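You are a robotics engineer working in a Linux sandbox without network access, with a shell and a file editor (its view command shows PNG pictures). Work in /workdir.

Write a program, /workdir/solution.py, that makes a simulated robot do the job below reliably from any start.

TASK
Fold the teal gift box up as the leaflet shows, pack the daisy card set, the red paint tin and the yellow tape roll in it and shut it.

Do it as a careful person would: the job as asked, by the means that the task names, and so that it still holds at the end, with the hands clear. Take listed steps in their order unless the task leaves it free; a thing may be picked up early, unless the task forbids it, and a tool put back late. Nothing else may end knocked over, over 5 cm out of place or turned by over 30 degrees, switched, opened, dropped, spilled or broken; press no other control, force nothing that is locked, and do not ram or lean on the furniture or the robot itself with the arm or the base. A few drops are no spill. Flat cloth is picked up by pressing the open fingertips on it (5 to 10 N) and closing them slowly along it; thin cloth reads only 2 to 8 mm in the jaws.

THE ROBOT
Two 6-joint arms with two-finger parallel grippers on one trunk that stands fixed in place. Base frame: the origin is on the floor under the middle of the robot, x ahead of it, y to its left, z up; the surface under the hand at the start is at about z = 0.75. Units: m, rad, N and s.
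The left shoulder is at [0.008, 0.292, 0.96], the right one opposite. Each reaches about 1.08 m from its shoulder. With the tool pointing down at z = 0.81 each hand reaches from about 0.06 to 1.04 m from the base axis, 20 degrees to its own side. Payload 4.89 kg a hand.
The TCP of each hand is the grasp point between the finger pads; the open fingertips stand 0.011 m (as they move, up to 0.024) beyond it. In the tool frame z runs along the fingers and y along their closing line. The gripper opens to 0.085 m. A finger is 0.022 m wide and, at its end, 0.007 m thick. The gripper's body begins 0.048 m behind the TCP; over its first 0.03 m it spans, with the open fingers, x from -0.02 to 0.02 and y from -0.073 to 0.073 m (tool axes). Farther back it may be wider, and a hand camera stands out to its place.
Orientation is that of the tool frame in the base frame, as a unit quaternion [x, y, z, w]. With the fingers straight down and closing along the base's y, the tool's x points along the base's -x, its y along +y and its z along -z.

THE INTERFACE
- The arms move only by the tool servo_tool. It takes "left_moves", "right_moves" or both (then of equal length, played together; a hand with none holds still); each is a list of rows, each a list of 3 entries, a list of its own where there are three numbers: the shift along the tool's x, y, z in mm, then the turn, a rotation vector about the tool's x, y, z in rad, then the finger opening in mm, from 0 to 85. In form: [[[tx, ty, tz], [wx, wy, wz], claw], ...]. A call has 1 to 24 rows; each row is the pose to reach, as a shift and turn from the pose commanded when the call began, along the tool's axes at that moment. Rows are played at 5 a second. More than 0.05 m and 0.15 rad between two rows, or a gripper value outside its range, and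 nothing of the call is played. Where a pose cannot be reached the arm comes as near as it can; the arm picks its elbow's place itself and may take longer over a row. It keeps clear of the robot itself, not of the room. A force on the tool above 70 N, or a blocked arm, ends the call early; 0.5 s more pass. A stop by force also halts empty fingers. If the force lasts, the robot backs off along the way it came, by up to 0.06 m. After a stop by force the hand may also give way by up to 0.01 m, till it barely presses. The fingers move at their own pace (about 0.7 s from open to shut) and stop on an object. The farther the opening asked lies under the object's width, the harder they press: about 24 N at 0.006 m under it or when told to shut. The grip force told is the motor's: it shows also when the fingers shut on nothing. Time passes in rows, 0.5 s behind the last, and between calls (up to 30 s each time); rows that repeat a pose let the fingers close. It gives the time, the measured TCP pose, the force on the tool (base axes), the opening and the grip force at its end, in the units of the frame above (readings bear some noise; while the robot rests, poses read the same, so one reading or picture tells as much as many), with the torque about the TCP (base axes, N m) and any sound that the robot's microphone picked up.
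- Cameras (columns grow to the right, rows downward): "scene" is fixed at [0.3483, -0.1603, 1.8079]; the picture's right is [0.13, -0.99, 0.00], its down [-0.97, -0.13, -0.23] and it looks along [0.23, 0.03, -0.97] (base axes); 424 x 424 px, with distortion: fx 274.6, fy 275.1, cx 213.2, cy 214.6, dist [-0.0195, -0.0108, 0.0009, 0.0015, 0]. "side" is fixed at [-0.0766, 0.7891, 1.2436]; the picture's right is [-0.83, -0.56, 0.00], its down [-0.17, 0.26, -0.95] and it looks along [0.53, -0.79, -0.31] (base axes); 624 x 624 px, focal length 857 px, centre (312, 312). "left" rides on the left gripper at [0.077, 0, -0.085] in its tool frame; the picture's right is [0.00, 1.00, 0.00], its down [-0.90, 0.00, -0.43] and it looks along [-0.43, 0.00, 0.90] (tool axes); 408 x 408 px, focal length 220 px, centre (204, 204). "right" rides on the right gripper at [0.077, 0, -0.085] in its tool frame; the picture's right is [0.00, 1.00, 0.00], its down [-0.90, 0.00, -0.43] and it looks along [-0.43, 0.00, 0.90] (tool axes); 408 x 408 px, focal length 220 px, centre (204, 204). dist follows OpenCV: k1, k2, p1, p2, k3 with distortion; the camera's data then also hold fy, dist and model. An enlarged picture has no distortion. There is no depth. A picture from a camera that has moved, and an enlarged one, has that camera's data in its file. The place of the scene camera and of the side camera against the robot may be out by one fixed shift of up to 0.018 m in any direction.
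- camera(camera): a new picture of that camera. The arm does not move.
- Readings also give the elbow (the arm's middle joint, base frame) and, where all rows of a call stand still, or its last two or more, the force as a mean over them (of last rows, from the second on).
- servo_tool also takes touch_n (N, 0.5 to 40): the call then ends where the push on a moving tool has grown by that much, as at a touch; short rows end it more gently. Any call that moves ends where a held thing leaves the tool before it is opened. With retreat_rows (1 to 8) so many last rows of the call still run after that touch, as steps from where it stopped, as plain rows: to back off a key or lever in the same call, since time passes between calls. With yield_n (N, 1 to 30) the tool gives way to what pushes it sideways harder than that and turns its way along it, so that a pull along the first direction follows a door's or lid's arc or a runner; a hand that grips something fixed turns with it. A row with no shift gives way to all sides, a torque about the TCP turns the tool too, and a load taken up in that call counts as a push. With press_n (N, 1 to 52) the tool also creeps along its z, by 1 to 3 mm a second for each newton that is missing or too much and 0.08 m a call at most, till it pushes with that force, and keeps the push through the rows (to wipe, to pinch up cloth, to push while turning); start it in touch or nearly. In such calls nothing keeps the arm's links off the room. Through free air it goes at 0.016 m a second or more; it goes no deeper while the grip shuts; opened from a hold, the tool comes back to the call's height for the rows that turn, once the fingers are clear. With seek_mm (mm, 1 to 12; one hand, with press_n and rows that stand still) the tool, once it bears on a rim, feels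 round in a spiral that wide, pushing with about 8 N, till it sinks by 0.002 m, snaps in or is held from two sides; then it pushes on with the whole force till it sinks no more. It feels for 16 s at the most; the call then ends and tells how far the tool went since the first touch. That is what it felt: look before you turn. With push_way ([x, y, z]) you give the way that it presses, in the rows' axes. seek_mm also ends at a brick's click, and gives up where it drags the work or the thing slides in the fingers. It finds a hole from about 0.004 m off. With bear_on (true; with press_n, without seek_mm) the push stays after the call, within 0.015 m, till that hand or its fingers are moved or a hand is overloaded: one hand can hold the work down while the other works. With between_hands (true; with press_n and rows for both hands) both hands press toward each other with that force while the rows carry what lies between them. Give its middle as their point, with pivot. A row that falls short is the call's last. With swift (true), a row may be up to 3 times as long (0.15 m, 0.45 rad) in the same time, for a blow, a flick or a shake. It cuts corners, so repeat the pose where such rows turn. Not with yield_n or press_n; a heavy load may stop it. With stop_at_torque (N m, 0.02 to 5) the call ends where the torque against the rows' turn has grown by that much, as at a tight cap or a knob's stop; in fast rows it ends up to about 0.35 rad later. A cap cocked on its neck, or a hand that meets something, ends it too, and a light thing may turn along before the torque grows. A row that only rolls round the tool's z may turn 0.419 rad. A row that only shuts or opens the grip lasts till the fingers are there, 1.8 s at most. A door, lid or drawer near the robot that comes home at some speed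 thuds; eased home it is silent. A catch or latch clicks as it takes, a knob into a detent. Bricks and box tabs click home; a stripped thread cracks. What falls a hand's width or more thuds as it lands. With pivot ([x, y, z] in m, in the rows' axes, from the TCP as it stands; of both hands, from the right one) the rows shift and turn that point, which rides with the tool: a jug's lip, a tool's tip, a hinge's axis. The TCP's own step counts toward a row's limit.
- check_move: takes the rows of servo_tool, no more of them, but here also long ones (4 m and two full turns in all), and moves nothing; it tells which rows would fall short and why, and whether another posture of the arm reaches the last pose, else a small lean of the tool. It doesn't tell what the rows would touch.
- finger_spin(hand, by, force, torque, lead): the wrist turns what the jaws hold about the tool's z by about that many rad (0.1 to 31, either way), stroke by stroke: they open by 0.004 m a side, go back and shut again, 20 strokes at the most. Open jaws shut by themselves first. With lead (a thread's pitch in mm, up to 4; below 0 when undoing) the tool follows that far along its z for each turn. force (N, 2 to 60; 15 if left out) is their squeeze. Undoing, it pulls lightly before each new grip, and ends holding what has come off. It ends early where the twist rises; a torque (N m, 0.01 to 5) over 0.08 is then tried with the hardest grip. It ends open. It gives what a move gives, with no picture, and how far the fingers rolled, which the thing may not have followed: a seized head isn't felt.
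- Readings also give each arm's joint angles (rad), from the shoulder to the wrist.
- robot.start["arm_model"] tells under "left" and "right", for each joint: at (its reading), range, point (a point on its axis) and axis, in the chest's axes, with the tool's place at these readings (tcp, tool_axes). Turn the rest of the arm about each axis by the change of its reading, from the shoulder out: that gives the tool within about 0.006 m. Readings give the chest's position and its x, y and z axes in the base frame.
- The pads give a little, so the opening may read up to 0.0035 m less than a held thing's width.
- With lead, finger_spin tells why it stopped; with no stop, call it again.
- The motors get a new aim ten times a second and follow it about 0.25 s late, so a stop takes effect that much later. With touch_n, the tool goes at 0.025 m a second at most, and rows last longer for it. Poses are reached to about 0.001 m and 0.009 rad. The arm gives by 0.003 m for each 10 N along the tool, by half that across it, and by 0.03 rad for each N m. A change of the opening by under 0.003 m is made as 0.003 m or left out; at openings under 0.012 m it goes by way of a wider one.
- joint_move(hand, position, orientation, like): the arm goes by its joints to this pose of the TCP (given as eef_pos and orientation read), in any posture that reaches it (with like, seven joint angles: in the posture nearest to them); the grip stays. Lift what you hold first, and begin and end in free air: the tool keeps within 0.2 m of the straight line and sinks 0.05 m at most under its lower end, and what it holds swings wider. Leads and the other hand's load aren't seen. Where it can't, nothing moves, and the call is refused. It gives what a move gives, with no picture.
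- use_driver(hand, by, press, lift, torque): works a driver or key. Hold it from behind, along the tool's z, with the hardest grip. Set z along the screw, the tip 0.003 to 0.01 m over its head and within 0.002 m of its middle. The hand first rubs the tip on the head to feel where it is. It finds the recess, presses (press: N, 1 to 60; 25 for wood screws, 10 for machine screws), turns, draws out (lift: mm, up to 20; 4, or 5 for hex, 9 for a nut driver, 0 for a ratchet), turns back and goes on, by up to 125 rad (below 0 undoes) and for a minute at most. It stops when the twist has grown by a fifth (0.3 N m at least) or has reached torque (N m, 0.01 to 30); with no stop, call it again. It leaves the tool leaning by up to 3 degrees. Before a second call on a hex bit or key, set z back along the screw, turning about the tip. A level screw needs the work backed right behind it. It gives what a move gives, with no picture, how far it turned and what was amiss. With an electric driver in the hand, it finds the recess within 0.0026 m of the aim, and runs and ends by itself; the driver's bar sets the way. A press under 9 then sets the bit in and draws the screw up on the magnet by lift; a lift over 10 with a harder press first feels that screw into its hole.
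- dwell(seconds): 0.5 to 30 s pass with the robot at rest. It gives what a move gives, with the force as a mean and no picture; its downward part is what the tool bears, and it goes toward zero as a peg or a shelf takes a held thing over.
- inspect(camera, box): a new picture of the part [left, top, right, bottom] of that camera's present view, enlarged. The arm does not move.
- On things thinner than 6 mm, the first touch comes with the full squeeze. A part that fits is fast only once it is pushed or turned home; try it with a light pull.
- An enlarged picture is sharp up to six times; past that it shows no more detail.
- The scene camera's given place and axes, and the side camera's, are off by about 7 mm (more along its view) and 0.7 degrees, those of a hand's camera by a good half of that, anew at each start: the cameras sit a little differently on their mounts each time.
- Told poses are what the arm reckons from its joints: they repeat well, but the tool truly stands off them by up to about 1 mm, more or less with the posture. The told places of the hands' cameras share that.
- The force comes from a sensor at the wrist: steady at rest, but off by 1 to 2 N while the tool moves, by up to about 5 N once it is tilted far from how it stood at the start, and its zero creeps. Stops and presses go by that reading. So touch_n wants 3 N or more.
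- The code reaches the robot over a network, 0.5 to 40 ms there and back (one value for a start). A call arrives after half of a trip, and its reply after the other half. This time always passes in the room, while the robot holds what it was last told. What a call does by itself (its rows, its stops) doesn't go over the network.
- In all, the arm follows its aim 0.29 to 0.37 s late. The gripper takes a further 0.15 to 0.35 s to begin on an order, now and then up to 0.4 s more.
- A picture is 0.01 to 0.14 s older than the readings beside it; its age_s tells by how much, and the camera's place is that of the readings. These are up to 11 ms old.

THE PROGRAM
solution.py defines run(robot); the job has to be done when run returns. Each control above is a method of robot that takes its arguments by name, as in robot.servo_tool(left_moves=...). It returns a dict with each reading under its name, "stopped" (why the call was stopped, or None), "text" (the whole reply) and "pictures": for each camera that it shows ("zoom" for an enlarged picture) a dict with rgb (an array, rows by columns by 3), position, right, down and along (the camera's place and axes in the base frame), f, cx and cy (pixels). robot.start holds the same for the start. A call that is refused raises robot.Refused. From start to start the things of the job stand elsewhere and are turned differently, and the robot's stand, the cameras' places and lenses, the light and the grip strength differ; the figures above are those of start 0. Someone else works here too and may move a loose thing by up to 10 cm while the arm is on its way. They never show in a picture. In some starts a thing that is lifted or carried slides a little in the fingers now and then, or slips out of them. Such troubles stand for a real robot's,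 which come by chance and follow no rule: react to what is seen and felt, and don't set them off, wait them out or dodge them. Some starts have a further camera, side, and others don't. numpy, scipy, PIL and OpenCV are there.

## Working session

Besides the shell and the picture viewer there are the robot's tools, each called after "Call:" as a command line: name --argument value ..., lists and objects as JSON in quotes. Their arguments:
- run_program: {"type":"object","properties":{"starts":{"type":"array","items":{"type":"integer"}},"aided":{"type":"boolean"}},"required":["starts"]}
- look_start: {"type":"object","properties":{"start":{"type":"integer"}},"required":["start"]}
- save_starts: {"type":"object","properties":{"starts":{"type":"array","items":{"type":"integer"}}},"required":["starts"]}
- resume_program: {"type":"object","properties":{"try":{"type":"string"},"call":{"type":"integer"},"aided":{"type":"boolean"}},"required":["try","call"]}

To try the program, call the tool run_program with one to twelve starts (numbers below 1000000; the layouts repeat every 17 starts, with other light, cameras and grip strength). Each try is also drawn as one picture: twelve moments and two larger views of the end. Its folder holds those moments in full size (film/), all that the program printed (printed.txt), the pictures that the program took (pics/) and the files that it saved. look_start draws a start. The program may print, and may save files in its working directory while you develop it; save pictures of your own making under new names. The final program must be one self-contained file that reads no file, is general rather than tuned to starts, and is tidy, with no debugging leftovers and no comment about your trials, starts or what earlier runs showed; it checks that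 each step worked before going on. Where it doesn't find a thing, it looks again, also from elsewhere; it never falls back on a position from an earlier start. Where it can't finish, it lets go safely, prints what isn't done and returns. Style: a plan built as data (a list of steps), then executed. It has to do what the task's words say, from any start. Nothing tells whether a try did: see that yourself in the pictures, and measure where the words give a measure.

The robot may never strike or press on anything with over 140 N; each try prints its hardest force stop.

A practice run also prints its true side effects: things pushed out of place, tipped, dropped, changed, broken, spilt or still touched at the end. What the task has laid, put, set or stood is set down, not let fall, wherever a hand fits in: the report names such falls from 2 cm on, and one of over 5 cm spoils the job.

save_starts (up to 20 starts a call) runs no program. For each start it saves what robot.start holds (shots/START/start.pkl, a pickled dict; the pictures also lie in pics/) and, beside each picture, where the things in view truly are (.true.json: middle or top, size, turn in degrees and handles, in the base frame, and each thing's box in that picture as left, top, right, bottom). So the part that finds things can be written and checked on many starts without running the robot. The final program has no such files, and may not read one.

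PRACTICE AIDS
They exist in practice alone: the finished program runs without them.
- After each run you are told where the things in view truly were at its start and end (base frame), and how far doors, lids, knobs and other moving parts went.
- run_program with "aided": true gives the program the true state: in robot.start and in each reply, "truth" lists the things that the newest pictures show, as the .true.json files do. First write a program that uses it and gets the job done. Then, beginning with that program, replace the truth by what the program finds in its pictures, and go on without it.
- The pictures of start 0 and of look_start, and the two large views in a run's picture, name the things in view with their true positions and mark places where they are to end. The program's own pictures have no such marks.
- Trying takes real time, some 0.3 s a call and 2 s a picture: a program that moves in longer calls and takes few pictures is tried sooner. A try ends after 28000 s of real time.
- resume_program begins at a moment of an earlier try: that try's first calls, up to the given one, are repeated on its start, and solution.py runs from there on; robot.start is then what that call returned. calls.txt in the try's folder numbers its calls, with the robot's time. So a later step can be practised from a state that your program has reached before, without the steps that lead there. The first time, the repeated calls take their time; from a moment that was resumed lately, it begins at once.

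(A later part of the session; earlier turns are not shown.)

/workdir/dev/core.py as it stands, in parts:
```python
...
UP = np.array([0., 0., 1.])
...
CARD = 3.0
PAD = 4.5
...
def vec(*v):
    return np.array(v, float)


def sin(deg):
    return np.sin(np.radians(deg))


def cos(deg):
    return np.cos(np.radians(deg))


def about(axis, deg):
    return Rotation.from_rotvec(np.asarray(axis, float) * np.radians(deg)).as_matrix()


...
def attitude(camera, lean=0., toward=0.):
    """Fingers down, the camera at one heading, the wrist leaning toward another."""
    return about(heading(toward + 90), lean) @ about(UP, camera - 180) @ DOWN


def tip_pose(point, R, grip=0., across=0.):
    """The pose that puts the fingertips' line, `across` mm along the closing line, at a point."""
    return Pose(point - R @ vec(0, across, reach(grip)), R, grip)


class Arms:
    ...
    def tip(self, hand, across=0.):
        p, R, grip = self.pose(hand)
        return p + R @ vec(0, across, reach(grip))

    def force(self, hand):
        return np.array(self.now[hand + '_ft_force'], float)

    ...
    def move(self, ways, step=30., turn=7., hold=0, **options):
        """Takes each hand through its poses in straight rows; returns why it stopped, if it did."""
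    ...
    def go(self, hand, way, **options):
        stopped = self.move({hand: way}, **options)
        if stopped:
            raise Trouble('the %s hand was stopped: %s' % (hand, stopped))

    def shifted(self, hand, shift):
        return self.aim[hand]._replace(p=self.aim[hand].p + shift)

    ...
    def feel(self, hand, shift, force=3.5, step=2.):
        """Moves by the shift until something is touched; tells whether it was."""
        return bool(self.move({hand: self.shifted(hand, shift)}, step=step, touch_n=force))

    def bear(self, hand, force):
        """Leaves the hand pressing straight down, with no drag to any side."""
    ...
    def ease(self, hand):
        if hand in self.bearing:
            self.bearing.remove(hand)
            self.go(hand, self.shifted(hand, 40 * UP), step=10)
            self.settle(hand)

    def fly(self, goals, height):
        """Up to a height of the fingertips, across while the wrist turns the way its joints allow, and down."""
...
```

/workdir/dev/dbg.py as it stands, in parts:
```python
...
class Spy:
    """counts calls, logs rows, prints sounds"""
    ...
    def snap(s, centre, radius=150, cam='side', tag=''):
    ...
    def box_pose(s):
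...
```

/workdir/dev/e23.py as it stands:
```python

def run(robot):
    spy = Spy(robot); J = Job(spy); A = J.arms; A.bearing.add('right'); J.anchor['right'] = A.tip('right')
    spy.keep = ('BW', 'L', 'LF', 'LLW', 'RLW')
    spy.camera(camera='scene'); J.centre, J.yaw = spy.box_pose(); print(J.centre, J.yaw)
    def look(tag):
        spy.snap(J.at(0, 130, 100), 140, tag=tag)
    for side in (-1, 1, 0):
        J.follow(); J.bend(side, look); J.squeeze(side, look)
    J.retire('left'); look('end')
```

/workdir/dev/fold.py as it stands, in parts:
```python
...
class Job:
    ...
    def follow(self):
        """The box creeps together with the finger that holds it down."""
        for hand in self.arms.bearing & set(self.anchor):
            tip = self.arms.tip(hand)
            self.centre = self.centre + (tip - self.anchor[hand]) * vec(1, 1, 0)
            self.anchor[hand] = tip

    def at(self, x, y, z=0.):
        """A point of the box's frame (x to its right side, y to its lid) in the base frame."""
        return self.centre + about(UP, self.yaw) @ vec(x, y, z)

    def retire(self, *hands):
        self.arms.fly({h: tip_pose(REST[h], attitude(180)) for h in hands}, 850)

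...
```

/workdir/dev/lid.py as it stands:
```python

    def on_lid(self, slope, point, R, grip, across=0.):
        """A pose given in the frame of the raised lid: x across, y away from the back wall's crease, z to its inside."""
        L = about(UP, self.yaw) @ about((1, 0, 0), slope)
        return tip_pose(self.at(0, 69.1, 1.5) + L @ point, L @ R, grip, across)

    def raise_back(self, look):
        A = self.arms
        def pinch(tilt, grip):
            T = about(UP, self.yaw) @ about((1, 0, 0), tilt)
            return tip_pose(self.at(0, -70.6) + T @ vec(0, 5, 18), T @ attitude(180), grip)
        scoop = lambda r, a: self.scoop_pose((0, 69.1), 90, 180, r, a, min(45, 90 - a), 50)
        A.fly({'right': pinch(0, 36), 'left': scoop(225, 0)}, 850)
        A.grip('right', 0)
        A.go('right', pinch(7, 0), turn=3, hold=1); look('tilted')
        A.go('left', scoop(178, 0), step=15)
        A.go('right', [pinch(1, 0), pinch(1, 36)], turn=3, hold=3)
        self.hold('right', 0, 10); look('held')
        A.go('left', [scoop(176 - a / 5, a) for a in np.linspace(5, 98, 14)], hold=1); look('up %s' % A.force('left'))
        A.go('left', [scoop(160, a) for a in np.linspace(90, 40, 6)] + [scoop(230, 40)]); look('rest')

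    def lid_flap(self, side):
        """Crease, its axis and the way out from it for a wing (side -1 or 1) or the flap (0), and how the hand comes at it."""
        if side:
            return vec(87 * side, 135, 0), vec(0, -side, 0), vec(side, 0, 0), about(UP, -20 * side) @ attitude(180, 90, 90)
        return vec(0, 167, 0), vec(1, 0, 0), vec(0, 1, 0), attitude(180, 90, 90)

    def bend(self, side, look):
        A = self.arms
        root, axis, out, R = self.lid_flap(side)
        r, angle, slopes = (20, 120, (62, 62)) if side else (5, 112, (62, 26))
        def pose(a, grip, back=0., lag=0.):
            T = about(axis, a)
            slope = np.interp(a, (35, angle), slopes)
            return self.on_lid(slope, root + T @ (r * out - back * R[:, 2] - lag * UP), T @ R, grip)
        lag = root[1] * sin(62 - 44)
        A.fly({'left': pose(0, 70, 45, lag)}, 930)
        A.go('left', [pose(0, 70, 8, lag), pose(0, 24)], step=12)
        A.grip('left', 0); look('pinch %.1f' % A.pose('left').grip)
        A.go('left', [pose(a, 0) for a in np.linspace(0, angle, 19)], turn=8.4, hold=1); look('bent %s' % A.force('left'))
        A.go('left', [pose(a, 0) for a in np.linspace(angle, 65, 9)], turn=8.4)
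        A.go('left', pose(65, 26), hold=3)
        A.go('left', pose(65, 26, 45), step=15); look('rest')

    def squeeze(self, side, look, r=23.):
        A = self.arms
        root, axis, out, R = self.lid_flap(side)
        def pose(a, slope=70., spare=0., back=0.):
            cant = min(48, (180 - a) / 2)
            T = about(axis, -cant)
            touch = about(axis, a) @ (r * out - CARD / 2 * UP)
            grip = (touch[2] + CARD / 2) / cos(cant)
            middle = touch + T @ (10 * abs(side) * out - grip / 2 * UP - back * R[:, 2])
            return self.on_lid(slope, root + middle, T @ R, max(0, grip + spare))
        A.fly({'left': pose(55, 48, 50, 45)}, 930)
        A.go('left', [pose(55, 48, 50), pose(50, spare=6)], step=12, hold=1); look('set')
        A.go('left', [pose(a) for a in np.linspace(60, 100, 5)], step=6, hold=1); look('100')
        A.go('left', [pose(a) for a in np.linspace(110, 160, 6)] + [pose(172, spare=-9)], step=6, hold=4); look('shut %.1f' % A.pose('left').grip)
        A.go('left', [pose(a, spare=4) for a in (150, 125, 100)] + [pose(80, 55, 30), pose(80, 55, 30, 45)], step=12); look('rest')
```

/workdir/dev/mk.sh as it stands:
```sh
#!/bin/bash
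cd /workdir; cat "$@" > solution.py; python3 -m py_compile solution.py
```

View /tmp/m.png

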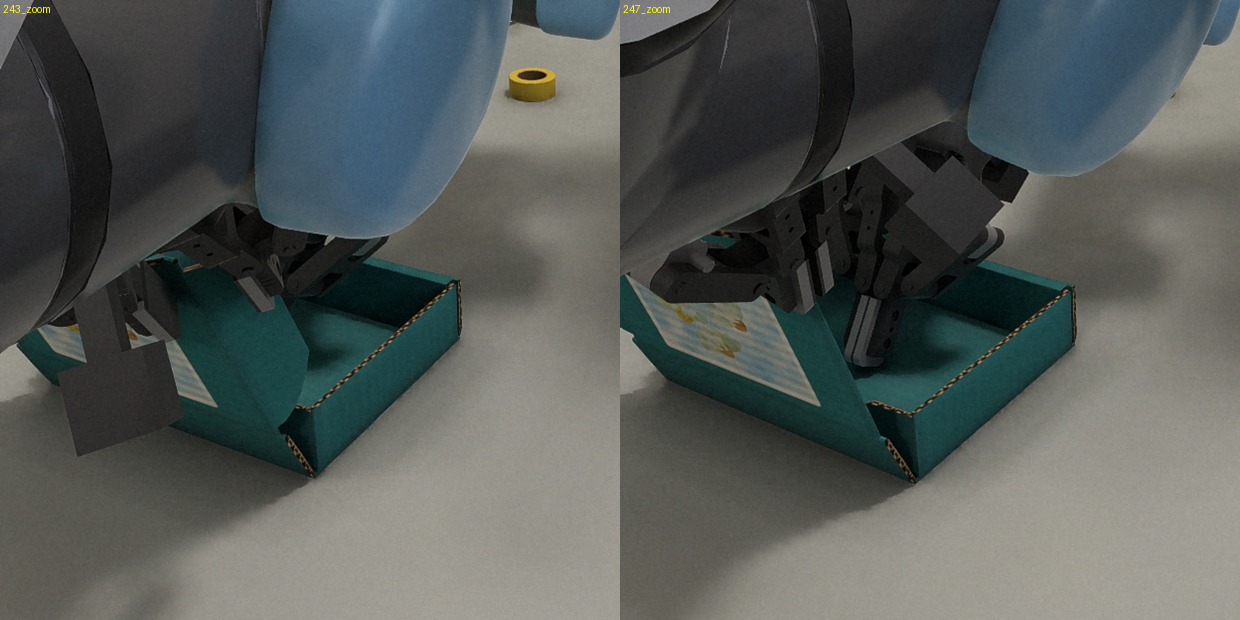

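```bash
cd /workdir; python3 - <<'E'
s=open('dev/lid.py').read()
i=s.index('    def on_lid'); j=s.index('    def raise_back')
s=s[:i]+'''    def on_lid(self, slope, point, R, grip, resting=False):
        """A pose given in the frame of the raised lid: x across, y away from the back wall's crease, z to its inside."""
        L, place = (about(UP, self.yaw) @ about((1, 0, 0), a) for a in (slope, 45 if resting else slope))
        return tip_pose(self.at(0, 69.1, 1.5) + place @ point, L @ R, grip)

'''+s[j:]
i=s.index('    def bend')
s=s[:i]+'''    def bend(self, side, look):
        A = self.arms
        root, axis, out, R = self.lid_flap(side)
        r, angle, slopes = (20, 120, (62, 62)) if side else (5, 115, (60, 27))
        def pose(a, grip, away=0., resting=False):
            T = about(axis, a)
            return self.on_lid(np.interp(a, (35, angle), slopes), root + T @ out * (r + away), T @ R, grip, resting)
        A.fly({'left': pose(0, 76, 45, True)}, 930)
        A.go('left', [pose(0, 76, 3, True), pose(0, 24)], step=12)
        A.grip('left', 0); look('pinch %.1f' % A.pose('left').grip)
        A.go('left', [pose(a, 0) for a in np.linspace(0, angle, 16)], turn=8.4, hold=1); look('bent %s' % A.force('left'))
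        A.go('left', [pose(a, 0) for a in np.linspace(angle, 62, 8)], turn=8.4)
        A.go('left', pose(62, 26), hold=3)
        A.go('left', pose(62, 26, 45), step=15); look('rest')

    def squeeze(self, side, look, r=23.):
        A = self.arms
        root, axis, out, R = self.lid_flap(side)
        def pose(a, spare=0., away=0., resting=False):
            cant = min(48, (180 - a) / 2)
            T = about(axis, -cant)
            touch = about(axis, a) @ (r * out - CARD / 2 * UP)
            grip = (touch[2] + CARD / 2) / cos(cant)
            middle = touch + T @ (10 * abs(side) * out - grip / 2 * UP) + away * out
            return self.on_lid(70, root + middle, T @ R, max(0, grip + spare), resting)
        A.fly({'left': pose(55, 52, 45, True)}, 930); print(A.force('left'))
        A.go('left', [pose(55, 52, 0, True), pose(55, 8)], step=12, hold=1); look('set')
        A.go('left', [pose(a) for a in np.linspace(60, 100, 5)], step=6, hold=1); look('100 %s' % A.force('left'))
        A.go('left', [pose(a) for a in np.linspace(110, 160, 6)] + [pose(172, -9)], step=6, hold=4); look('shut %.1f' % A.pose('left').grip)
        A.go('left', [pose(a, 4) for a in (150, 125, 100)] + [pose(85, 40, 5, True), pose(85, 40, 45, True)], step=12); look('rest')
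'''
s=s.replace("vec(87 * side, 135, 0)","vec(87 * side, 139, 0)")
open('dev/lid.py','w').write(s)
E
dev/mk.sh dev/core.py dev/dbg.py dev/fold.py dev/lid.py dev/e23.py
python3 dev/dry.py '
for c in ((560,45),):
  J.centre=vec(*c,750); J.retire("left","right"); F.reset()
  J.raise_back(look); F.reset()
  for s in (-1,1,0):
    J.bend(s,look); F.report("bend%d"%s); J.squeeze(s,look); F.report("sq%d"%s)
' | grep left
```

```text
bend-1    left   t=44 q2>-0.41 q4 2.00..2.75 q5 1.86..3.02 q6 0.84..1.45 q7 -0.48..2.19 err 0.000 wrist x<0.56 y>0.16 z>0.98 gap 0.23
sq-1      left   t=59 q2>-0.34 q4 2.22..2.67 q5 2.31..2.89 q6 0.93..1.45 q7 -0.99..1.43 err 0.000 wrist x<0.44 y>0.16 z>0.97 gap 0.25
bend1     left   t=74 q2>-0.29 q4 1.17..2.60 q5 1.42..2.61 q6 0.93..1.44 q7 -1.90..-0.20 err 0.000 wrist x<0.77 y>0.16 z>0.98 gap 0.23
sq1       left   t=89 q2>0.52 q4 1.34..1.64 q5 1.60..1.85 q6 0.99..1.37 q7 -0.97..0.67 err 0.000 wrist x<0.74 y>0.16 z>0.97 gap 0.25
bend0     left   t=104 q2>0.12 q4 1.41..2.09 q5 1.61..2.23 q6 1.01..2.37 q7 -0.26..0.63 err 0.000 wrist x<0.73 y>0.09 z>0.93 gap 0.16
sq0       left   t=118 q2>0.13 q4 1.74..2.11 q5 1.52..2.26 q6 0.45..1.92 q7 -0.87..0.34 err 0.000 wrist x<0.56 y>0.14 z>0.93 gap 0.24
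```

Call:
resume_program --try "035_start9" --call 183 --aided true

```text
start 9: the program ran to its end; ended at 436 s after 61 calls; force stops 0; side effects: gift box is still touched; picture: runs/037_start9/film.png
truly, at the start (base frame, m): teal gift box middle [0.614, -0.215, 0.751], turned -87.0 degrees; daisy card set middle [0.406, -0.076, 0.759], turned -8.0 degrees; teal gift box inside top [0.616, -0.215, 0.753], turned -87.0 degrees; red paint tin middle [0.681, 0.016, 0.76], turned 17.0 degrees; yellow tape roll middle [0.62, -0.418, 0.759], turned 82.0 degrees; teal gift box right front ear middle [0.531, -0.331, 0.751], turned to 0.0 degrees (shut 90.0, open 0.0); teal gift box right side middle [0.621, -0.326, 0.751], turned to 0.0 degrees (shut 90.0, open 0.0); teal gift box right back ear middle [0.708, -0.32, 0.751], turned to 0.0 degrees (shut 90.0, open 0.0); teal gift box front wall middle [0.526, -0.221, 0.751], turned to -0.0 degrees (shut 90.0, open 0.0); teal gift box wall top middle [0.504, -0.222, 0.751], turned to -0.0 degrees (shut 90.0, open 0.0); teal gift box inner wall middle [0.482, -0.223, 0.751], turned to 0.0 degrees (shut 90.0, open 0.0); teal gift box left side middle [0.607, -0.105, 0.751], turned to 0.0 degrees (shut 90.0, open 0.0); teal gift box left front ear middle [0.518, -0.111, 0.751], turned to 0.0 degrees (shut 90.0, open 0.0); leaflet middle [0.84, -0.6, 0.883], turned -101.0 degrees; teal gift box left back ear middle [0.695, -0.1, 0.751], turned to 0.0 degrees (shut 90.0, open 0.0); teal gift box back wall middle [0.702, -0.21, 0.751], turned to -0.0 degrees (shut 90.0, open 0.0)
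truly, at the end (base frame, m): teal gift box middle [0.559, 0.044, 0.751], turned -2.0 degrees; teal gift box inside top [0.559, 0.046, 0.753], turned -2.0 degrees; yellow tape roll middle [0.62, -0.418, 0.759], turned 82.0 degrees; teal gift box inner wall middle [0.557, -0.018, 0.771], turned to 87.7 degrees (shut 90.0, open 0.0); teal gift box wall top middle [0.556, -0.022, 0.789], turned to 91.2 degrees (shut 90.0, open 0.0); teal gift box front wall middle [0.556, -0.025, 0.771], turned to 89.2 degrees (shut 90.0, open 0.0); teal gift box back wall middle [0.563, 0.128, 0.764], turned to 39.8 degrees (shut 90.0, open 0.0); teal gift box left side middle [0.468, 0.048, 0.771], turned to 89.7 degrees (shut 90.0, open 0.0); teal gift box left front ear middle [0.488, -0.019, 0.771], turned to 89.5 degrees (shut 90.0, open 0.0); teal gift box right side middle [0.651, 0.04, 0.771], turned to 89.7 degrees (shut 90.0, open 0.0); teal gift box left back ear middle [0.492, 0.113, 0.77], turned to 87.7 degrees (shut 90.0, open 0.0); teal gift box right back ear middle [0.632, 0.107, 0.77], turned to 90.6 degrees (shut 90.0, open 0.0); teal gift box lid middle [0.565, 0.192, 0.817], turned to -0.1 degrees (shut 90.0, open 0.0); teal gift box left lid wing middle [0.479, 0.188, 0.829], turned to 95.2 degrees (shut 90.0, open 0.0); teal gift box right lid wing middle [0.651, 0.181, 0.829], turned to 93.4 degrees (shut 90.0, open 0.0); teal gift box lid flap middle [0.567, 0.238, 0.872], turned to 62.3 degrees (shut 90.0, open 0.0)
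truly, parts that move: teal gift box right front ear turns from 90 (shut) to 0 (open) degrees: 0 at the start, 0 to 0 on the way, 0 at the end; teal gift box right side turns from 90 (shut) to 0 (open) degrees: 0 at the start, 0 to 89.7 on the way, 89.7 at the end; teal gift box right back ear turns from 90 (shut) to 0 (open) degrees: 0 at the start, 0 to 90.6 on the way, 90.6 at the end; teal gift box front wall turns from 90 (shut) to 0 (open) degrees: -0 at the start, -0 to 89.2 on the way, 89.2 at the end; teal gift box wall top turns from 90 (shut) to 0 (open) degrees: -0 at the start, -0 to 91.3 on the way, 91.2 at the end; teal gift box inner wall turns from 90 (shut) to 0 (open) degrees: 0 at the start, 0 to 87.7 on the way, 87.7 at the end; teal gift box left side turns from 90 (shut) to 0 (open) degrees: 0 at the start, 0 to 89.7 on the way, 89.7 at the end; teal gift box left front ear turns from 90 (shut) to 0 (open) degrees: 0 at the start, 0 to 89.5 on the way, 89.5 at the end
[559.8  44.6 750. ] -2.293121445509933
[6] pinch 2.9: BW=60 L=2 LF=1 box[0.56, 0.044, 0.751] -2.0 t0
[8] bent [-2.9  2.   2.2]: BW=61 L=1 LF=1 LLW=120 box[0.56, 0.044, 0.751] -2.0 t0
[12] rest: BW=39 LF=1 LLW=61 box[0.56, 0.044, 0.751] -2.0 t0
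[ 0.7 -0.4  0.4]
[15] set: BW=66 L=3 LF=1 LLW=61 box[0.56, 0.044, 0.751] -3.0 t0
[17] 100 [-2.   0.3 -0.7]: BW=67 L=4 LF=1 LLW=98 box[0.56, 0.044, 0.751] -3.0 t0
[19] shut 6.1: BW=68 L=2 LF=1 LLW=172 box[0.56, 0.044, 0.751] -3.0 t0
[21] rest: BW=40 LF=1 LLW=95 box[0.56, 0.044, 0.751] -3.0 t0
[25] pinch 2.9: BW=60 L=3 LF=1 LLW=95 box[0.56, 0.044, 0.751] -3.0 t0
[27] bent [ 0.7  0.3 -0.3]: BW=60 L=2 LF=1 LLW=95 RLW=119 box[0.56, 0.044, 0.751] -3.0 t0
[31] rest: BW=39 LF=1 LLW=95 RLW=61 box[0.56, 0.044, 0.751] -3.0 t0
[ 0.9 -0.6  1.9]
[34] set: BW=66 L=3 LF=1 LLW=95 RLW=61 box[0.559, 0.044, 0.751] -2.0 t0
[36] 100 [2.3 0.4 2.7]: BW=67 L=4 LF=1 LLW=95 RLW=97 box[0.559, 0.044, 0.751] -2.0 t0
[38] shut 6.1: BW=67 L=4 LF=1 LLW=95 RLW=172 box[0.559, 0.044, 0.751] -2.0 t0
[40] rest: BW=40 LF=1 LLW=95 RLW=93 box[0.559, 0.044, 0.751] -2.0 t0
[44] pinch 2.9: BW=58 L=2 LLW=95 RLW=93 box[0.559, 0.044, 0.751] -2.0 t0
[46] bent [-0.2 -4.9 -4.5]: BW=26 LF=114 LLW=95 RLW=93 box[0.559, 0.044, 0.751] -2.0 t0
[50] rest: BW=40 L=1 LF=58 LLW=95 RLW=93 box[0.559, 0.044, 0.751] -2.0 t0
[ 1.5 -1.3  0.5]
[53] set: BW=66 L=4 LF=49 LLW=95 RLW=93 box[0.559, 0.044, 0.751] -2.0 t0
[55] 100 [-5.1 12.4 28.6]: BW=65 L=4 LF=64 LLW=95 RLW=93 box[0.559, 0.044, 0.751] -2.0 t0
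[57] shut 26.7: BW=68 L=-3 LF=125 LLW=95 RLW=93 box[0.559, 0.044, 0.751] -2.0 t0
[59] rest: BW=40 LF=62 LLW=95 RLW=93 box[0.559, 0.044, 0.751] -2.0 t0
[61] end: BW=40 LF=62 LLW=95 RLW=93 box[0.559, 0.044, 0.751] -2.0 t0
```

```bash
cd /workdir
python3 - <<'E'
s=open('dev/lid.py').read()
s=s.replace("cant = min(48, (180 - a) / 2)","cant = min(60, (180 - a) / 2)")
s=s.replace("self.on_lid(70, root + middle","self.on_lid(70 if side else 76, root + middle")
s=s.replace("pose(55, 52, 45, True)","pose(44, 48, 45, True)").replace("[pose(55, 52, 0, True), pose(55, 8)]","[pose(44, 48, 0, True), pose(44, 2)]").replace("np.linspace(60, 100, 5)","np.linspace(55, 100, 5)")
s=s.replace("45 if resting","43 if resting")
s+='''
    def lid_pose(self, wall, lid, along, press=0.):
        """Closed fingertips on the lid's outside, with the back wall and the lid at these slopes."""
        lean = np.clip((140 - lid) / 2, 0, 38)
        y = 69.1 + 39.1 * cos(wall) + along * cos(lid) + (CARD / 2 - press) * sin(lid)
        z = 1.5 + 39.1 * sin(wall) + along * sin(lid) - (CARD / 2 - press) * cos(lid)
        return tip_pose(self.at(0, y, z), attitude(self.yaw + 180, lean, self.yaw + 90), 0, -PAD)

    def shut(self, look):
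        A = self.arms
        A.fly({'right': tip_pose(self.at(0, -66, 52), attitude(self.yaw + 180, 35, self.yaw - 90)), 'left': self.lid_pose(30, 30, 175)}, 930)
        A.feel('right', -16 * UP); A.bear('right', 20); print(A.tip('right') - self.centre)
        A.go('left', [self.lid_pose(30, 30, 116)] + [self.lid_pose(min(a - 4, 90), a, 116) for a in np.linspace(45, 125, 8)], step=20, hold=1); look('125 %s' % A.force('left'))
        A.go('left', [self.lid_pose(90, a, 116 - (a - 125) * 1.6) for a in np.linspace(130, 160, 6)], step=12, hold=1); look('160 %s' % A.force('left'))
        A.go('left', [self.lid_pose(78, 162, 60)], step=4, hold=1); look('back %s' % A.force('left'))
        A.go('left', [self.lid_pose(78, 174, 60, 2)], step=4, hold=1); look('174 %s' % A.force('left'))
        A.ease('right')
        A.go('left', [self.lid_pose(90, 176, 66, 2), self.lid_pose(93, 180, 66, 5)], step=3, hold=2); look('down %s' % A.force('left'))
        A.go('left', A.shifted('left', 50 * UP), step=10, hold=8); look('free')
'''
open('dev/lid.py','w').write(s)
E
cat > dev/e24.py <<'E'

def run(robot):
    spy = Spy(robot); J = Job(spy); A = J.arms; A.bearing.add('right'); J.anchor['right'] = A.tip('right')
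    spy.keep = ('BW', 'L', 'LF', 'LLW', 'RLW')
    spy.camera(camera='scene'); J.centre, J.yaw = spy.box_pose(); print(J.centre, J.yaw)
    look = lambda tag: spy.snap(J.at(0, 130, 100), 140, tag=tag)
    J.squeeze(0, look)
    look = lambda tag: spy.snap(J.at(0, 0, 50), 140, tag=tag)
    J.shut(look)
    J.retire('left', 'right'); look('end')
E
dev/mk.sh dev/core.py dev/dbg.py dev/fold.py dev/lid.py dev/e24.py; sed -n 232,234p runs/037_start9/calls.txt
python3 dev/dry.py '
for c in ((560,45),):
  J.centre=vec(*c,750); J.retire("left","right"); F.reset()
  J.raise_back(look); F.reset()
  for s in (-1,1,0):
    J.bend(s,look); F.reset(); J.squeeze(s,look); F.report("sq%d"%s)
  J.shut(look); F.report("shut")
' | grep q2
```

```text
232 416.2 s servo_tool
233 416.2 s inspect
234 419.7 s servo_tool
sq-1      left   t=60 q2>-0.31 q4 2.22..2.64 q5 2.19..2.89 q6 0.90..1.45 q7 -1.29..1.43 err 0.000 wrist x<0.44 y>0.16 z>0.97 gap 0.25
sq1       left   t=91 q2>0.51 q4 1.34..1.69 q5 1.67..1.94 q6 0.94..1.37 q7 -0.97..0.88 err 0.000 wrist x<0.73 y>0.16 z>0.97 gap 0.25
sq0       left   t=122 q2>0.13 q4 1.74..2.12 q5 1.34..2.27 q6 0.36..1.92 q7 -1.05..0.34 err 0.000 wrist x<0.56 y>0.14 z>0.92 gap 0.22
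shut      left   t=151 q2>0.14 q4 1.73..2.13 q5 1.68..2.33 q6 0.62..1.57 q7 -0.71..0.42 err 0.000 wrist x<0.56 y>0.05 z>0.95 gap 0.13
shut      right  t=151 q2>0.30 q4 1.75..2.00 q5 2.35..2.74 q6 0.98..1.09 q7 -1.14..0.26 err 0.000 wrist x<0.56 y>-0.32 z>0.90 gap 0.14
```

Call:
resume_program --try "037_start9" --call 233 --aided true

```text
start 9: the program ran to its end; ended at 469 s after 33 calls; force stops 0; side effects: none; picture: runs/038_start9/film.png
truly, at the start (base frame, m): teal gift box middle [0.614, -0.215, 0.751], turned -87.0 degrees; daisy card set middle [0.406, -0.076, 0.759], turned -8.0 degrees; teal gift box inside top [0.616, -0.215, 0.753], turned -87.0 degrees; red paint tin middle [0.681, 0.016, 0.76], turned 17.0 degrees; yellow tape roll middle [0.62, -0.418, 0.759], turned 82.0 degrees; teal gift box right front ear middle [0.531, -0.331, 0.751], turned to 0.0 degrees (shut 90.0, open 0.0); teal gift box right side middle [0.621, -0.326, 0.751], turned to 0.0 degrees (shut 90.0, open 0.0); teal gift box right back ear middle [0.708, -0.32, 0.751], turned to 0.0 degrees (shut 90.0, open 0.0); teal gift box front wall middle [0.526, -0.221, 0.751], turned to -0.0 degrees (shut 90.0, open 0.0); teal gift box wall top middle [0.504, -0.222, 0.751], turned to -0.0 degrees (shut 90.0, open 0.0); teal gift box inner wall middle [0.482, -0.223, 0.751], turned to 0.0 degrees (shut 90.0, open 0.0); teal gift box left side middle [0.607, -0.105, 0.751], turned to 0.0 degrees (shut 90.0, open 0.0); teal gift box left front ear middle [0.518, -0.111, 0.751], turned to 0.0 degrees (shut 90.0, open 0.0); leaflet middle [0.84, -0.6, 0.883], turned -101.0 degrees; teal gift box left back ear middle [0.695, -0.1, 0.751], turned to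 0.0 degrees (shut 90.0, open 0.0); teal gift box back wall middle [0.702, -0.21, 0.751], turned to -0.0 degrees (shut 90.0, open 0.0)
truly, at the end (base frame, m): teal gift box middle [0.558, 0.027, 0.751], turned -2.0 degrees; teal gift box inside top [0.558, 0.029, 0.753], turned -2.0 degrees; yellow tape roll middle [0.62, -0.418, 0.759], turned 82.0 degrees; teal gift box wall top middle [0.555, -0.039, 0.789], turned to 91.1 degrees (shut 90.0, open 0.0); teal gift box left front ear middle [0.487, -0.036, 0.771], turned to 89.5 degrees (shut 90.0, open 0.0); teal gift box front wall middle [0.555, -0.042, 0.771], turned to 89.2 degrees (shut 90.0, open 0.0); teal gift box inner wall middle [0.555, -0.035, 0.771], turned to 87.8 degrees (shut 90.0, open 0.0); teal gift box lid flap middle [0.56, 0.094, 0.908], turned to 88.2 degrees (shut 90.0, open 0.0); teal gift box lid middle [0.561, 0.114, 0.845], turned to 43.6 degrees (shut 90.0, open 0.0); teal gift box left lid wing middle [0.475, 0.103, 0.846], turned to 95.2 degrees (shut 90.0, open 0.0); teal gift box left side middle [0.466, 0.031, 0.771], turned to 89.6 degrees (shut 90.0, open 0.0); teal gift box right lid wing middle [0.646, 0.097, 0.846], turned to 93.4 degrees (shut 90.0, open 0.0); teal gift box back wall middle [0.561, 0.108, 0.766], turned to 51.4 degrees (shut 90.0, open 0.0); teal gift box left back ear middle [0.49, 0.096, 0.77], turned to 87.7 degrees (shut 90.0, open 0.0); teal gift box right side middle [0.649, 0.024, 0.771], turned to 89.7 degrees (shut 90.0, open 0.0); teal gift box right back ear middle [0.63, 0.09, 0.77], turned to 90.6 degrees (shut 90.0, open 0.0)
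truly, parts that move: teal gift box right front ear turns from 90 (shut) to 0 (open) degrees: 0 at the start, 0 to 0 on the way, 0 at the end; teal gift box right side turns from 90 (shut) to 0 (open) degrees: 0 at the start, 0 to 89.7 on the way, 89.7 at the end; teal gift box right back ear turns from 90 (shut) to 0 (open) degrees: 0 at the start, 0 to 101.3 on the way, 90.6 at the end; teal gift box front wall turns from 90 (shut) to 0 (open) degrees: -0 at the start, -0 to 90.6 on the way, 89.2 at the end; teal gift box wall top turns from 90 (shut) to 0 (open) degrees: -0 at the start, -0 to 91.3 on the way, 91.1 at the end; teal gift box inner wall turns from 90 (shut) to 0 (open) degrees: 0 at the start, 0 to 87.8 on the way, 87.8 at the end; teal gift box left side turns from 90 (shut) to 0 (open) degrees: 0 at the start, 0 to 89.7 on the way, 89.6 at the end; teal gift box left front ear turns from 90 (shut) to 0 (open) degrees: 0 at the start, 0 to 90 on the way, 89.5 at the end
[559.2  44.2 750. ] -2.299148590055054
[ 1.6 -1.5  0.4]
[5] set: BW=74 L=1 LF=33 LLW=95 RLW=93 box[0.559, 0.044, 0.751] -2.0 t0
[7] 100 [0.2 5.5 6.1]: BW=80 L=-10 LF=85 LLW=95 RLW=93 box[0.559, 0.044, 0.751] -2.0 t0
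[9] shut 5.5: BW=73 L=4 LF=172 LLW=95 RLW=93 box[0.559, 0.044, 0.751] -2.0 t0
[11] rest: BW=40 L=1 LF=91 LLW=95 RLW=93 box[0.559, 0.044, 0.751] -2.0 t0
[ -2.7 -68.3  38.6]
[19] 125 [0.6 1.4 0.6]: BW=91 L=34 LF=91 LLW=95 RLW=93 box[0.557, 0.046, 0.753] -2.0 t1
[21] 160 [-0.3 -0.6  2.2]: BW=91 L=67 LF=91 LLW=95 RLW=93 box[0.557, 0.046, 0.751] -2.0 t0
[23] back [ 0.2 -0.4  1.9]: BW=91 L=67 LF=91 LLW=95 RLW=93 box[0.557, 0.046, 0.751] -2.0 t0
[25] 174 [-2.1  4.9 15.7]: BW=91 L=76 LF=90 LLW=95 RLW=93 box[0.557, 0.046, 0.751] -2.0 t0
[29] down [-2.6 11.9 32.6]: BW=91 L=75 LF=90 LLW=95 RLW=93 box[0.558, 0.032, 0.751] -2.0 t0
[31] free: BW=90 L=76 LF=88 LLW=95 RLW=93 box[0.558, 0.031, 0.751] -2.0 t0
[33] end: BW=51 L=44 LF=88 LLW=95 RLW=93 box[0.558, 0.027, 0.751] -2.0 t0
```

```bash
cd /workdir
python3 - <<'E'
s=open('dev/lid.py').read()
s=s.replace("""            middle = touch + T @ (10 * abs(side) * out - grip / 2 * UP) + away * out
""","""            middle = touch + T @ (10 * abs(side) * out - (grip - spare * (not resting)) / 2 * UP) + away * out
""")
s=s.replace("[pose(44, 48, 0, True), pose(44, 2)]","[pose(44, 48, 0, True), pose(44, 30), pose(44, 2)]")
s=s.replace("[pose(172, -9)], step=6, hold=4)","[pose(172), pose(172)._replace(grip=0)], step=6, hold=3)")
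i=s.index("        A.go('left', [self.lid_pose(90, a, 116 - (a - 125)")
s=s[:i]+'''        A.go('left', [self.lid_pose(91, a, 110) for a in np.linspace(130, 162, 5)], step=14, hold=1); look('162 %s' % A.force('left'))
        A.ease('right')
        tuck = lambda y, z: tip_pose(self.at(0, y, z), attitude(self.yaw + 180, 65, self.yaw - 90))
        A.go('right', [tuck(-85, 64), tuck(-70, 60)], step=15)
        A.go('right', tuck(-56, 60), step=5, hold=1); look('tuck %s' % A.force('right'))
        A.move({'left': self.lid_pose(91, 172, 110, 1), 'right': tuck(-57, 49)}, step=3, hold=1); look('172 %s %s' % (A.force('left'), A.force('right')))
        A.go('right', tuck(-110, 70), step=15); look('away')
        A.go('left', self.lid_pose(91, 180, 110, 1), step=3, hold=2); look('down %s' % A.force('left'))
        A.go('left', self.lid_pose(91, 180, 110, 7), step=2, hold=2); look('pressed %s' % A.force('left'))
        A.go('left', A.shifted('left', 60 * UP), step=6, hold=8); look('free')
'''
open('dev/lid.py','w').write(s)
E
sed -i "/J.squeeze(0, look)/d" dev/e24.py; sed -i "s/look('end')/look('end'); spy.dwell(seconds=10); look('later')/" dev/e24.py
dev/mk.sh dev/core.py dev/dbg.py dev/fold.py dev/lid.py dev/e24.py; sed -n 243,245p runs/038_start9/calls.txt
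```

```text
243 433.4 s servo_tool
244 433.4 s inspect
245 434.9 s servo_tool
```

Call:
resume_program --try "038_start9" --call 244 --aided true

```text
start 9: the program ran to its end; ended at 486 s after 31 calls; force stops 0; side effects: none; picture: runs/039_start9/film.png
truly, at the start (base frame, m): teal gift box middle [0.614, -0.215, 0.751], turned -87.0 degrees; daisy card set middle [0.406, -0.076, 0.759], turned -8.0 degrees; teal gift box inside top [0.616, -0.215, 0.753], turned -87.0 degrees; red paint tin middle [0.681, 0.016, 0.76], turned 17.0 degrees; yellow tape roll middle [0.62, -0.418, 0.759], turned 82.0 degrees; teal gift box right front ear middle [0.531, -0.331, 0.751], turned to 0.0 degrees (shut 90.0, open 0.0); teal gift box right side middle [0.621, -0.326, 0.751], turned to 0.0 degrees (shut 90.0, open 0.0); teal gift box right back ear middle [0.708, -0.32, 0.751], turned to 0.0 degrees (shut 90.0, open 0.0); teal gift box front wall middle [0.526, -0.221, 0.751], turned to -0.0 degrees (shut 90.0, open 0.0); teal gift box wall top middle [0.504, -0.222, 0.751], turned to -0.0 degrees (shut 90.0, open 0.0); teal gift box inner wall middle [0.482, -0.223, 0.751], turned to 0.0 degrees (shut 90.0, open 0.0); teal gift box left side middle [0.607, -0.105, 0.751], turned to 0.0 degrees (shut 90.0, open 0.0); teal gift box left front ear middle [0.518, -0.111, 0.751], turned to 0.0 degrees (shut 90.0, open 0.0); leaflet middle [0.84, -0.6, 0.883], turned -101.0 degrees; teal gift box left back ear middle [0.695, -0.1, 0.751], turned to 0.0 degrees (shut 90.0, open 0.0); teal gift box back wall middle [0.702, -0.21, 0.751], turned to -0.0 degrees (shut 90.0, open 0.0)
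truly, at the end (base frame, m): teal gift box middle [0.557, 0.028, 0.752], turned -3.0 degrees; daisy card set middle [0.398, 0.52, 0.759], turned 0.0 degrees; teal gift box inside top [0.557, 0.03, 0.753], turned -3.0 degrees; red paint tin middle [0.701, 0.52, 0.76], turned 0.0 degrees; yellow tape roll middle [0.62, -0.418, 0.759], turned 82.0 degrees; teal gift box wall top middle [0.554, -0.038, 0.789], turned to 94.6 degrees (shut 90.0, open 0.0); teal gift box front wall middle [0.554, -0.041, 0.771], turned to 89.3 degrees (shut 90.0, open 0.0); teal gift box lid flap middle [0.56, 0.095, 0.907], turned to 90.8 degrees (shut 90.0, open 0.0); teal gift box lid middle [0.561, 0.116, 0.845], turned to 43.6 degrees (shut 90.0, open 0.0); teal gift box inner wall middle [0.554, -0.034, 0.77], turned to 84.3 degrees (shut 90.0, open 0.0); teal gift box left lid wing middle [0.475, 0.105, 0.846], turned to 95.2 degrees (shut 90.0, open 0.0); teal gift box right lid wing middle [0.646, 0.097, 0.846], turned to 93.4 degrees (shut 90.0, open 0.0); teal gift box left side middle [0.465, 0.033, 0.771], turned to 89.7 degrees (shut 90.0, open 0.0); teal gift box back wall middle [0.561, 0.109, 0.766], turned to 51.4 degrees (shut 90.0, open 0.0); teal gift box left back ear middle [0.49, 0.098, 0.77], turned to 87.7 degrees (shut 90.0, open 0.0); teal gift box right back ear middle [0.63, 0.091, 0.77], turned to 90.4 degrees (shut 90.0, open 0.0)
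truly, parts that move: teal gift box right front ear turns from 90 (shut) to 0 (open) degrees: 0 at the start, 0 to 0 on the way, 0 at the end; teal gift box right side turns from 90 (shut) to 0 (open) degrees: 0 at the start, 0 to 89.7 on the way, 89.7 at the end; teal gift box right back ear turns from 90 (shut) to 0 (open) degrees: 0 at the start, 0 to 90.6 on the way, 90.4 at the end; teal gift box front wall turns from 90 (shut) to 0 (open) degrees: -0 at the start, -0 to 90.6 on the way, 89.3 at the end; teal gift box wall top turns from 90 (shut) to 0 (open) degrees: -0 at the start, -0 to 95.5 on the way, 94.6 at the end; teal gift box inner wall turns from 90 (shut) to 0 (open) degrees: 0 at the start, 0 to 87.8 on the way, 84.3 at the end; teal gift box left side turns from 90 (shut) to 0 (open) degrees: 0 at the start, 0 to 89.7 on the way, 89.7 at the end; teal gift box left front ear turns from 90 (shut) to 0 (open) degrees: 0 at the start, 0 to 0 on the way, 0 at the end
[559.2  44.2 750. ] -2.299148590055054
[ -2.9 -67.8  38.3]
[10] 125 [0.  1.9 0.6]: BW=91 L=32 LF=91 LLW=95 RLW=93 box[0.556, 0.047, 0.755] -2.0 t3
[12] 162 [-1.5  5.  12.3]: BW=91 L=68 LF=91 LLW=95 RLW=93 box[0.556, 0.047, 0.754] -2.0 t2
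[17] tuck [ 0.1 -4.9 -2.2]: BW=91 L=70 LF=92 LLW=95 RLW=93 box[0.557, 0.049, 0.751] -3.0 t0
[19] 172 [-2.8  8.9 20.6] [ 0.2 -5.   1.1]: BW=91 L=76 LF=91 LLW=95 RLW=93 box[0.558, 0.05, 0.751] -3.0 t0
[21] away: BW=90 L=76 LF=91 LLW=95 RLW=93 box[0.558, 0.049, 0.751] -3.0 t0
[23] down [-9.9 14.5 51.8]: BW=91 L=76 LF=91 LLW=95 RLW=93 box[0.558, 0.049, 0.751] -3.0 t0
[25] pressed [-13.   16.5  65.1]: BW=91 L=76 LF=91 LLW=95 RLW=93 box[0.558, 0.049, 0.751] -3.0 t0
[27] free: BW=85 L=66 LF=91 LLW=95 RLW=93 box[0.556, 0.031, 0.751] -3.0 t0
[29] end: BW=51 L=44 LF=91 LLW=95 RLW=93 box[0.557, 0.028, 0.752] -3.0 t0
[31] later: BW=51 L=44 LF=91 LLW=95 RLW=93 box[0.557, 0.028, 0.752] -3.0 t0
```

```bash
cd /workdir
python3 - <<'E'
s=open('dev/lid.py').read()
i=s.index("    def shut")
s=s[:i]+'''    def shut(self, look):
        A = self.arms
        tuck = lambda y, z, lean=65: tip_pose(self.at(0, y, z), attitude(self.yaw + 180, lean, self.yaw - 90))
        A.fly({'right': tuck(-61, 52, 30), 'left': self.lid_pose(30, 30, 175)}, 930)
        A.feel('right', -16 * UP); A.bear('right', 20); self.anchor['right'] = A.tip('right')
        A.go('left', [self.lid_pose(30, 30, 116)] + [self.lid_pose(min(a - 4, 91), a, min(116, 226 - a)) for a in np.linspace(45, 138, 9)], step=20, hold=1); look('138 %s' % A.force('left'))
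        self.follow(); A.ease('right')
        A.go('right', tuck(-95, 62), step=15)
        A.go('left', [self.lid_pose(91, a, 226 - a) for a in (146, 154, 162)] + [self.lid_pose(91, 167, 62, 6)], step=8, hold=2); look('landed %s' % A.force('left'))
        A.go('right', [tuck(-73, 51), tuck(-53, 51)], step=4, hold=1); look('tuck %s %s' % (A.force('right'), A.force('left')))
        A.go('left', self.lid_pose(91, 174, 62, 3), step=3, hold=1); look('174 %s %s' % (A.force('left'), A.force('right')))
        A.go('right', tuck(-110, 70), step=15); look('away')
        for f in (8, 18, 30):
            A.move({'left': A.aim['left']}, hold=4, press_n=f, bear_on=True); look('press %s %s' % (A.force('left'), A.tip('left') - self.centre))
        A.go('left', A.shifted('left', 60 * UP), step=6, hold=8); look('free')
'''
open('dev/lid.py','w').write(s)
E
dev/mk.sh dev/core.py dev/dbg.py dev/fold.py dev/lid.py dev/e24.py
```

```text
(no output)
```

Call:
resume_program --try "038_start9" --call 244 --aided true

```text
start 9: the program ran to its end; ended at 488 s after 33 calls; force stops 0; side effects: none; picture: runs/040_start9/film.png
truly, at the start (base frame, m): teal gift box middle [0.614, -0.215, 0.751], turned -87.0 degrees; daisy card set middle [0.406, -0.076, 0.759], turned -8.0 degrees; teal gift box inside top [0.616, -0.215, 0.753], turned -87.0 degrees; red paint tin middle [0.681, 0.016, 0.76], turned 17.0 degrees; yellow tape roll middle [0.62, -0.418, 0.759], turned 82.0 degrees; teal gift box right front ear middle [0.531, -0.331, 0.751], turned to 0.0 degrees (shut 90.0, open 0.0); teal gift box right side middle [0.621, -0.326, 0.751], turned to 0.0 degrees (shut 90.0, open 0.0); teal gift box right back ear middle [0.708, -0.32, 0.751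], turned to 0.0 degrees (shut 90.0, open 0.0); teal gift box front wall middle [0.526, -0.221, 0.751], turned to -0.0 degrees (shut 90.0, open 0.0); teal gift box wall top middle [0.504, -0.222, 0.751], turned to -0.0 degrees (shut 90.0, open 0.0); teal gift box inner wall middle [0.482, -0.223, 0.751], turned to 0.0 degrees (shut 90.0, open 0.0); teal gift box left side middle [0.607, -0.105, 0.751], turned to 0.0 degrees (shut 90.0, open 0.0); teal gift box left front ear middle [0.518, -0.111, 0.751], turned to 0.0 degrees (shut 90.0, open 0.0); leaflet middle [0.84, -0.6, 0.883], turned -101.0 degrees; teal gift box left back ear middle [0.695, -0.1, 0.751], turned to 0.0 degrees (shut 90.0, open 0.0); teal gift box back wall middle [0.702, -0.21, 0.751], turned to -0.0 degrees (shut 90.0, open 0.0)
truly, at the end (base frame, m): teal gift box middle [0.554, 0.012, 0.751], turned -3.0 degrees; teal gift box inside top [0.554, 0.014, 0.753], turned -3.0 degrees; yellow tape roll middle [0.62, -0.418, 0.759], turned 82.0 degrees; teal gift box wall top middle [0.551, -0.054, 0.789], turned to 91.1 degrees (shut 90.0, open 0.0); teal gift box left front ear middle [0.483, -0.051, 0.771], turned to 89.5 degrees (shut 90.0, open 0.0); teal gift box front wall middle [0.551, -0.057, 0.771], turned to 89.2 degrees (shut 90.0, open 0.0); teal gift box inner wall middle [0.551, -0.05, 0.771], turned to 87.8 degrees (shut 90.0, open 0.0); teal gift box lid flap middle [0.556, 0.049, 0.898], turned to 90.5 degrees (shut 90.0, open 0.0); teal gift box left side middle [0.462, 0.016, 0.771], turned to 89.6 degrees (shut 90.0, open 0.0); teal gift box lid middle [0.557, 0.084, 0.842], turned to 56.2 degrees (shut 90.0, open 0.0); teal gift box left lid wing middle [0.471, 0.073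, 0.84], turned to 95.1 degrees (shut 90.0, open 0.0); teal gift box back wall middle [0.558, 0.093, 0.767], turned to 52.6 degrees (shut 90.0, open 0.0); teal gift box right side middle [0.646, 0.008, 0.771], turned to 89.7 degrees (shut 90.0, open 0.0); teal gift box left back ear middle [0.487, 0.082, 0.77], turned to 87.7 degrees (shut 90.0, open 0.0); teal gift box right lid wing middle [0.643, 0.066, 0.84], turned to 93.3 degrees (shut 90.0, open 0.0); teal gift box right back ear middle [0.627, 0.075, 0.77], turned to 89.0 degrees (shut 90.0, open 0.0)
truly, parts that move: teal gift box right front ear turns from 90 (shut) to 0 (open) degrees: 0 at the start, 0 to 0 on the way, 0 at the end; teal gift box right side turns from 90 (shut) to 0 (open) degrees: 0 at the start, 0 to 89.7 on the way, 89.7 at the end; teal gift box right back ear turns from 90 (shut) to 0 (open) degrees: 0 at the start, 0 to 90.6 on the way, 89 at the end; teal gift box front wall turns from 90 (shut) to 0 (open) degrees: -0 at the start, -0 to 90.2 on the way, 89.2 at the end; teal gift box wall top turns from 90 (shut) to 0 (open) degrees: -0 at the start, -0 to 91.2 on the way, 91.1 at the end; teal gift box inner wall turns from 90 (shut) to 0 (open) degrees: 0 at the start, 0 to 87.8 on the way, 87.8 at the end; teal gift box left side turns from 90 (shut) to 0 (open) degrees: 0 at the start, 0 to 89.7 on the way, 89.6 at the end; teal gift box left front ear turns from 90 (shut) to 0 (open) degrees: 0 at the start, 0 to 89.6 on the way, 89.5 at the end
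[559.2  44.2 750. ] -2.299148590055054
[10] 138 [0.  1.1 1.3]: BW=91 L=46 LF=91 LLW=95 RLW=93 box[0.556, 0.044, 0.752] -2.0 t0
[15] landed [-0.3  1.2  7.5]: BW=91 L=76 LF=91 LLW=95 RLW=93 box[0.556, 0.041, 0.751] -3.0 t0
[17] tuck [-0.9 -8.4 -4.1] [0.7 5.3 5.5]: BW=85 L=82 LF=121 LLW=95 RLW=93 box[0.556, 0.042, 0.751] -3.0 t0
[19] 174 [-0.9  7.1 14.1] [ 0.1 -8.9 -7.5]: BW=85 L=83 LF=121 LLW=95 RLW=93 box[0.556, 0.042, 0.751] -3.0 t0
[21] away: BW=87 L=87 LF=91 LLW=95 RLW=93 box[0.555, 0.042, 0.751] -2.0 t0
[23] press [ 0.3 -0.1  1.7] [ 0.7  9.7 41.9]: BW=87 L=92 LF=91 LLW=95 RLW=93 box[0.555, 0.042, 0.751] -3.0 t0
[25] press [-4.6 -0.3 17.2] [ 0.7  9.3 37.7]: BW=88 L=95 LF=91 LLW=95 RLW=93 box[0.556, 0.042, 0.751] -3.0 t0
[27] press [-7.4  1.1 28.8] [ 0.8  9.3 37.6]: BW=88 L=95 LF=91 LLW=95 RLW=93 box[0.556, 0.042, 0.751] -3.0 t0
[29] free: BW=70 L=67 LF=90 LLW=95 RLW=93 box[0.554, 0.015, 0.751] -3.0 t0
[31] end: BW=53 L=56 LF=90 LLW=95 RLW=93 box[0.554, 0.012, 0.751] -3.0 t0
[33] later: BW=53 L=56 LF=90 LLW=95 RLW=93 box[0.554, 0.012, 0.751] -3.0 t0
```

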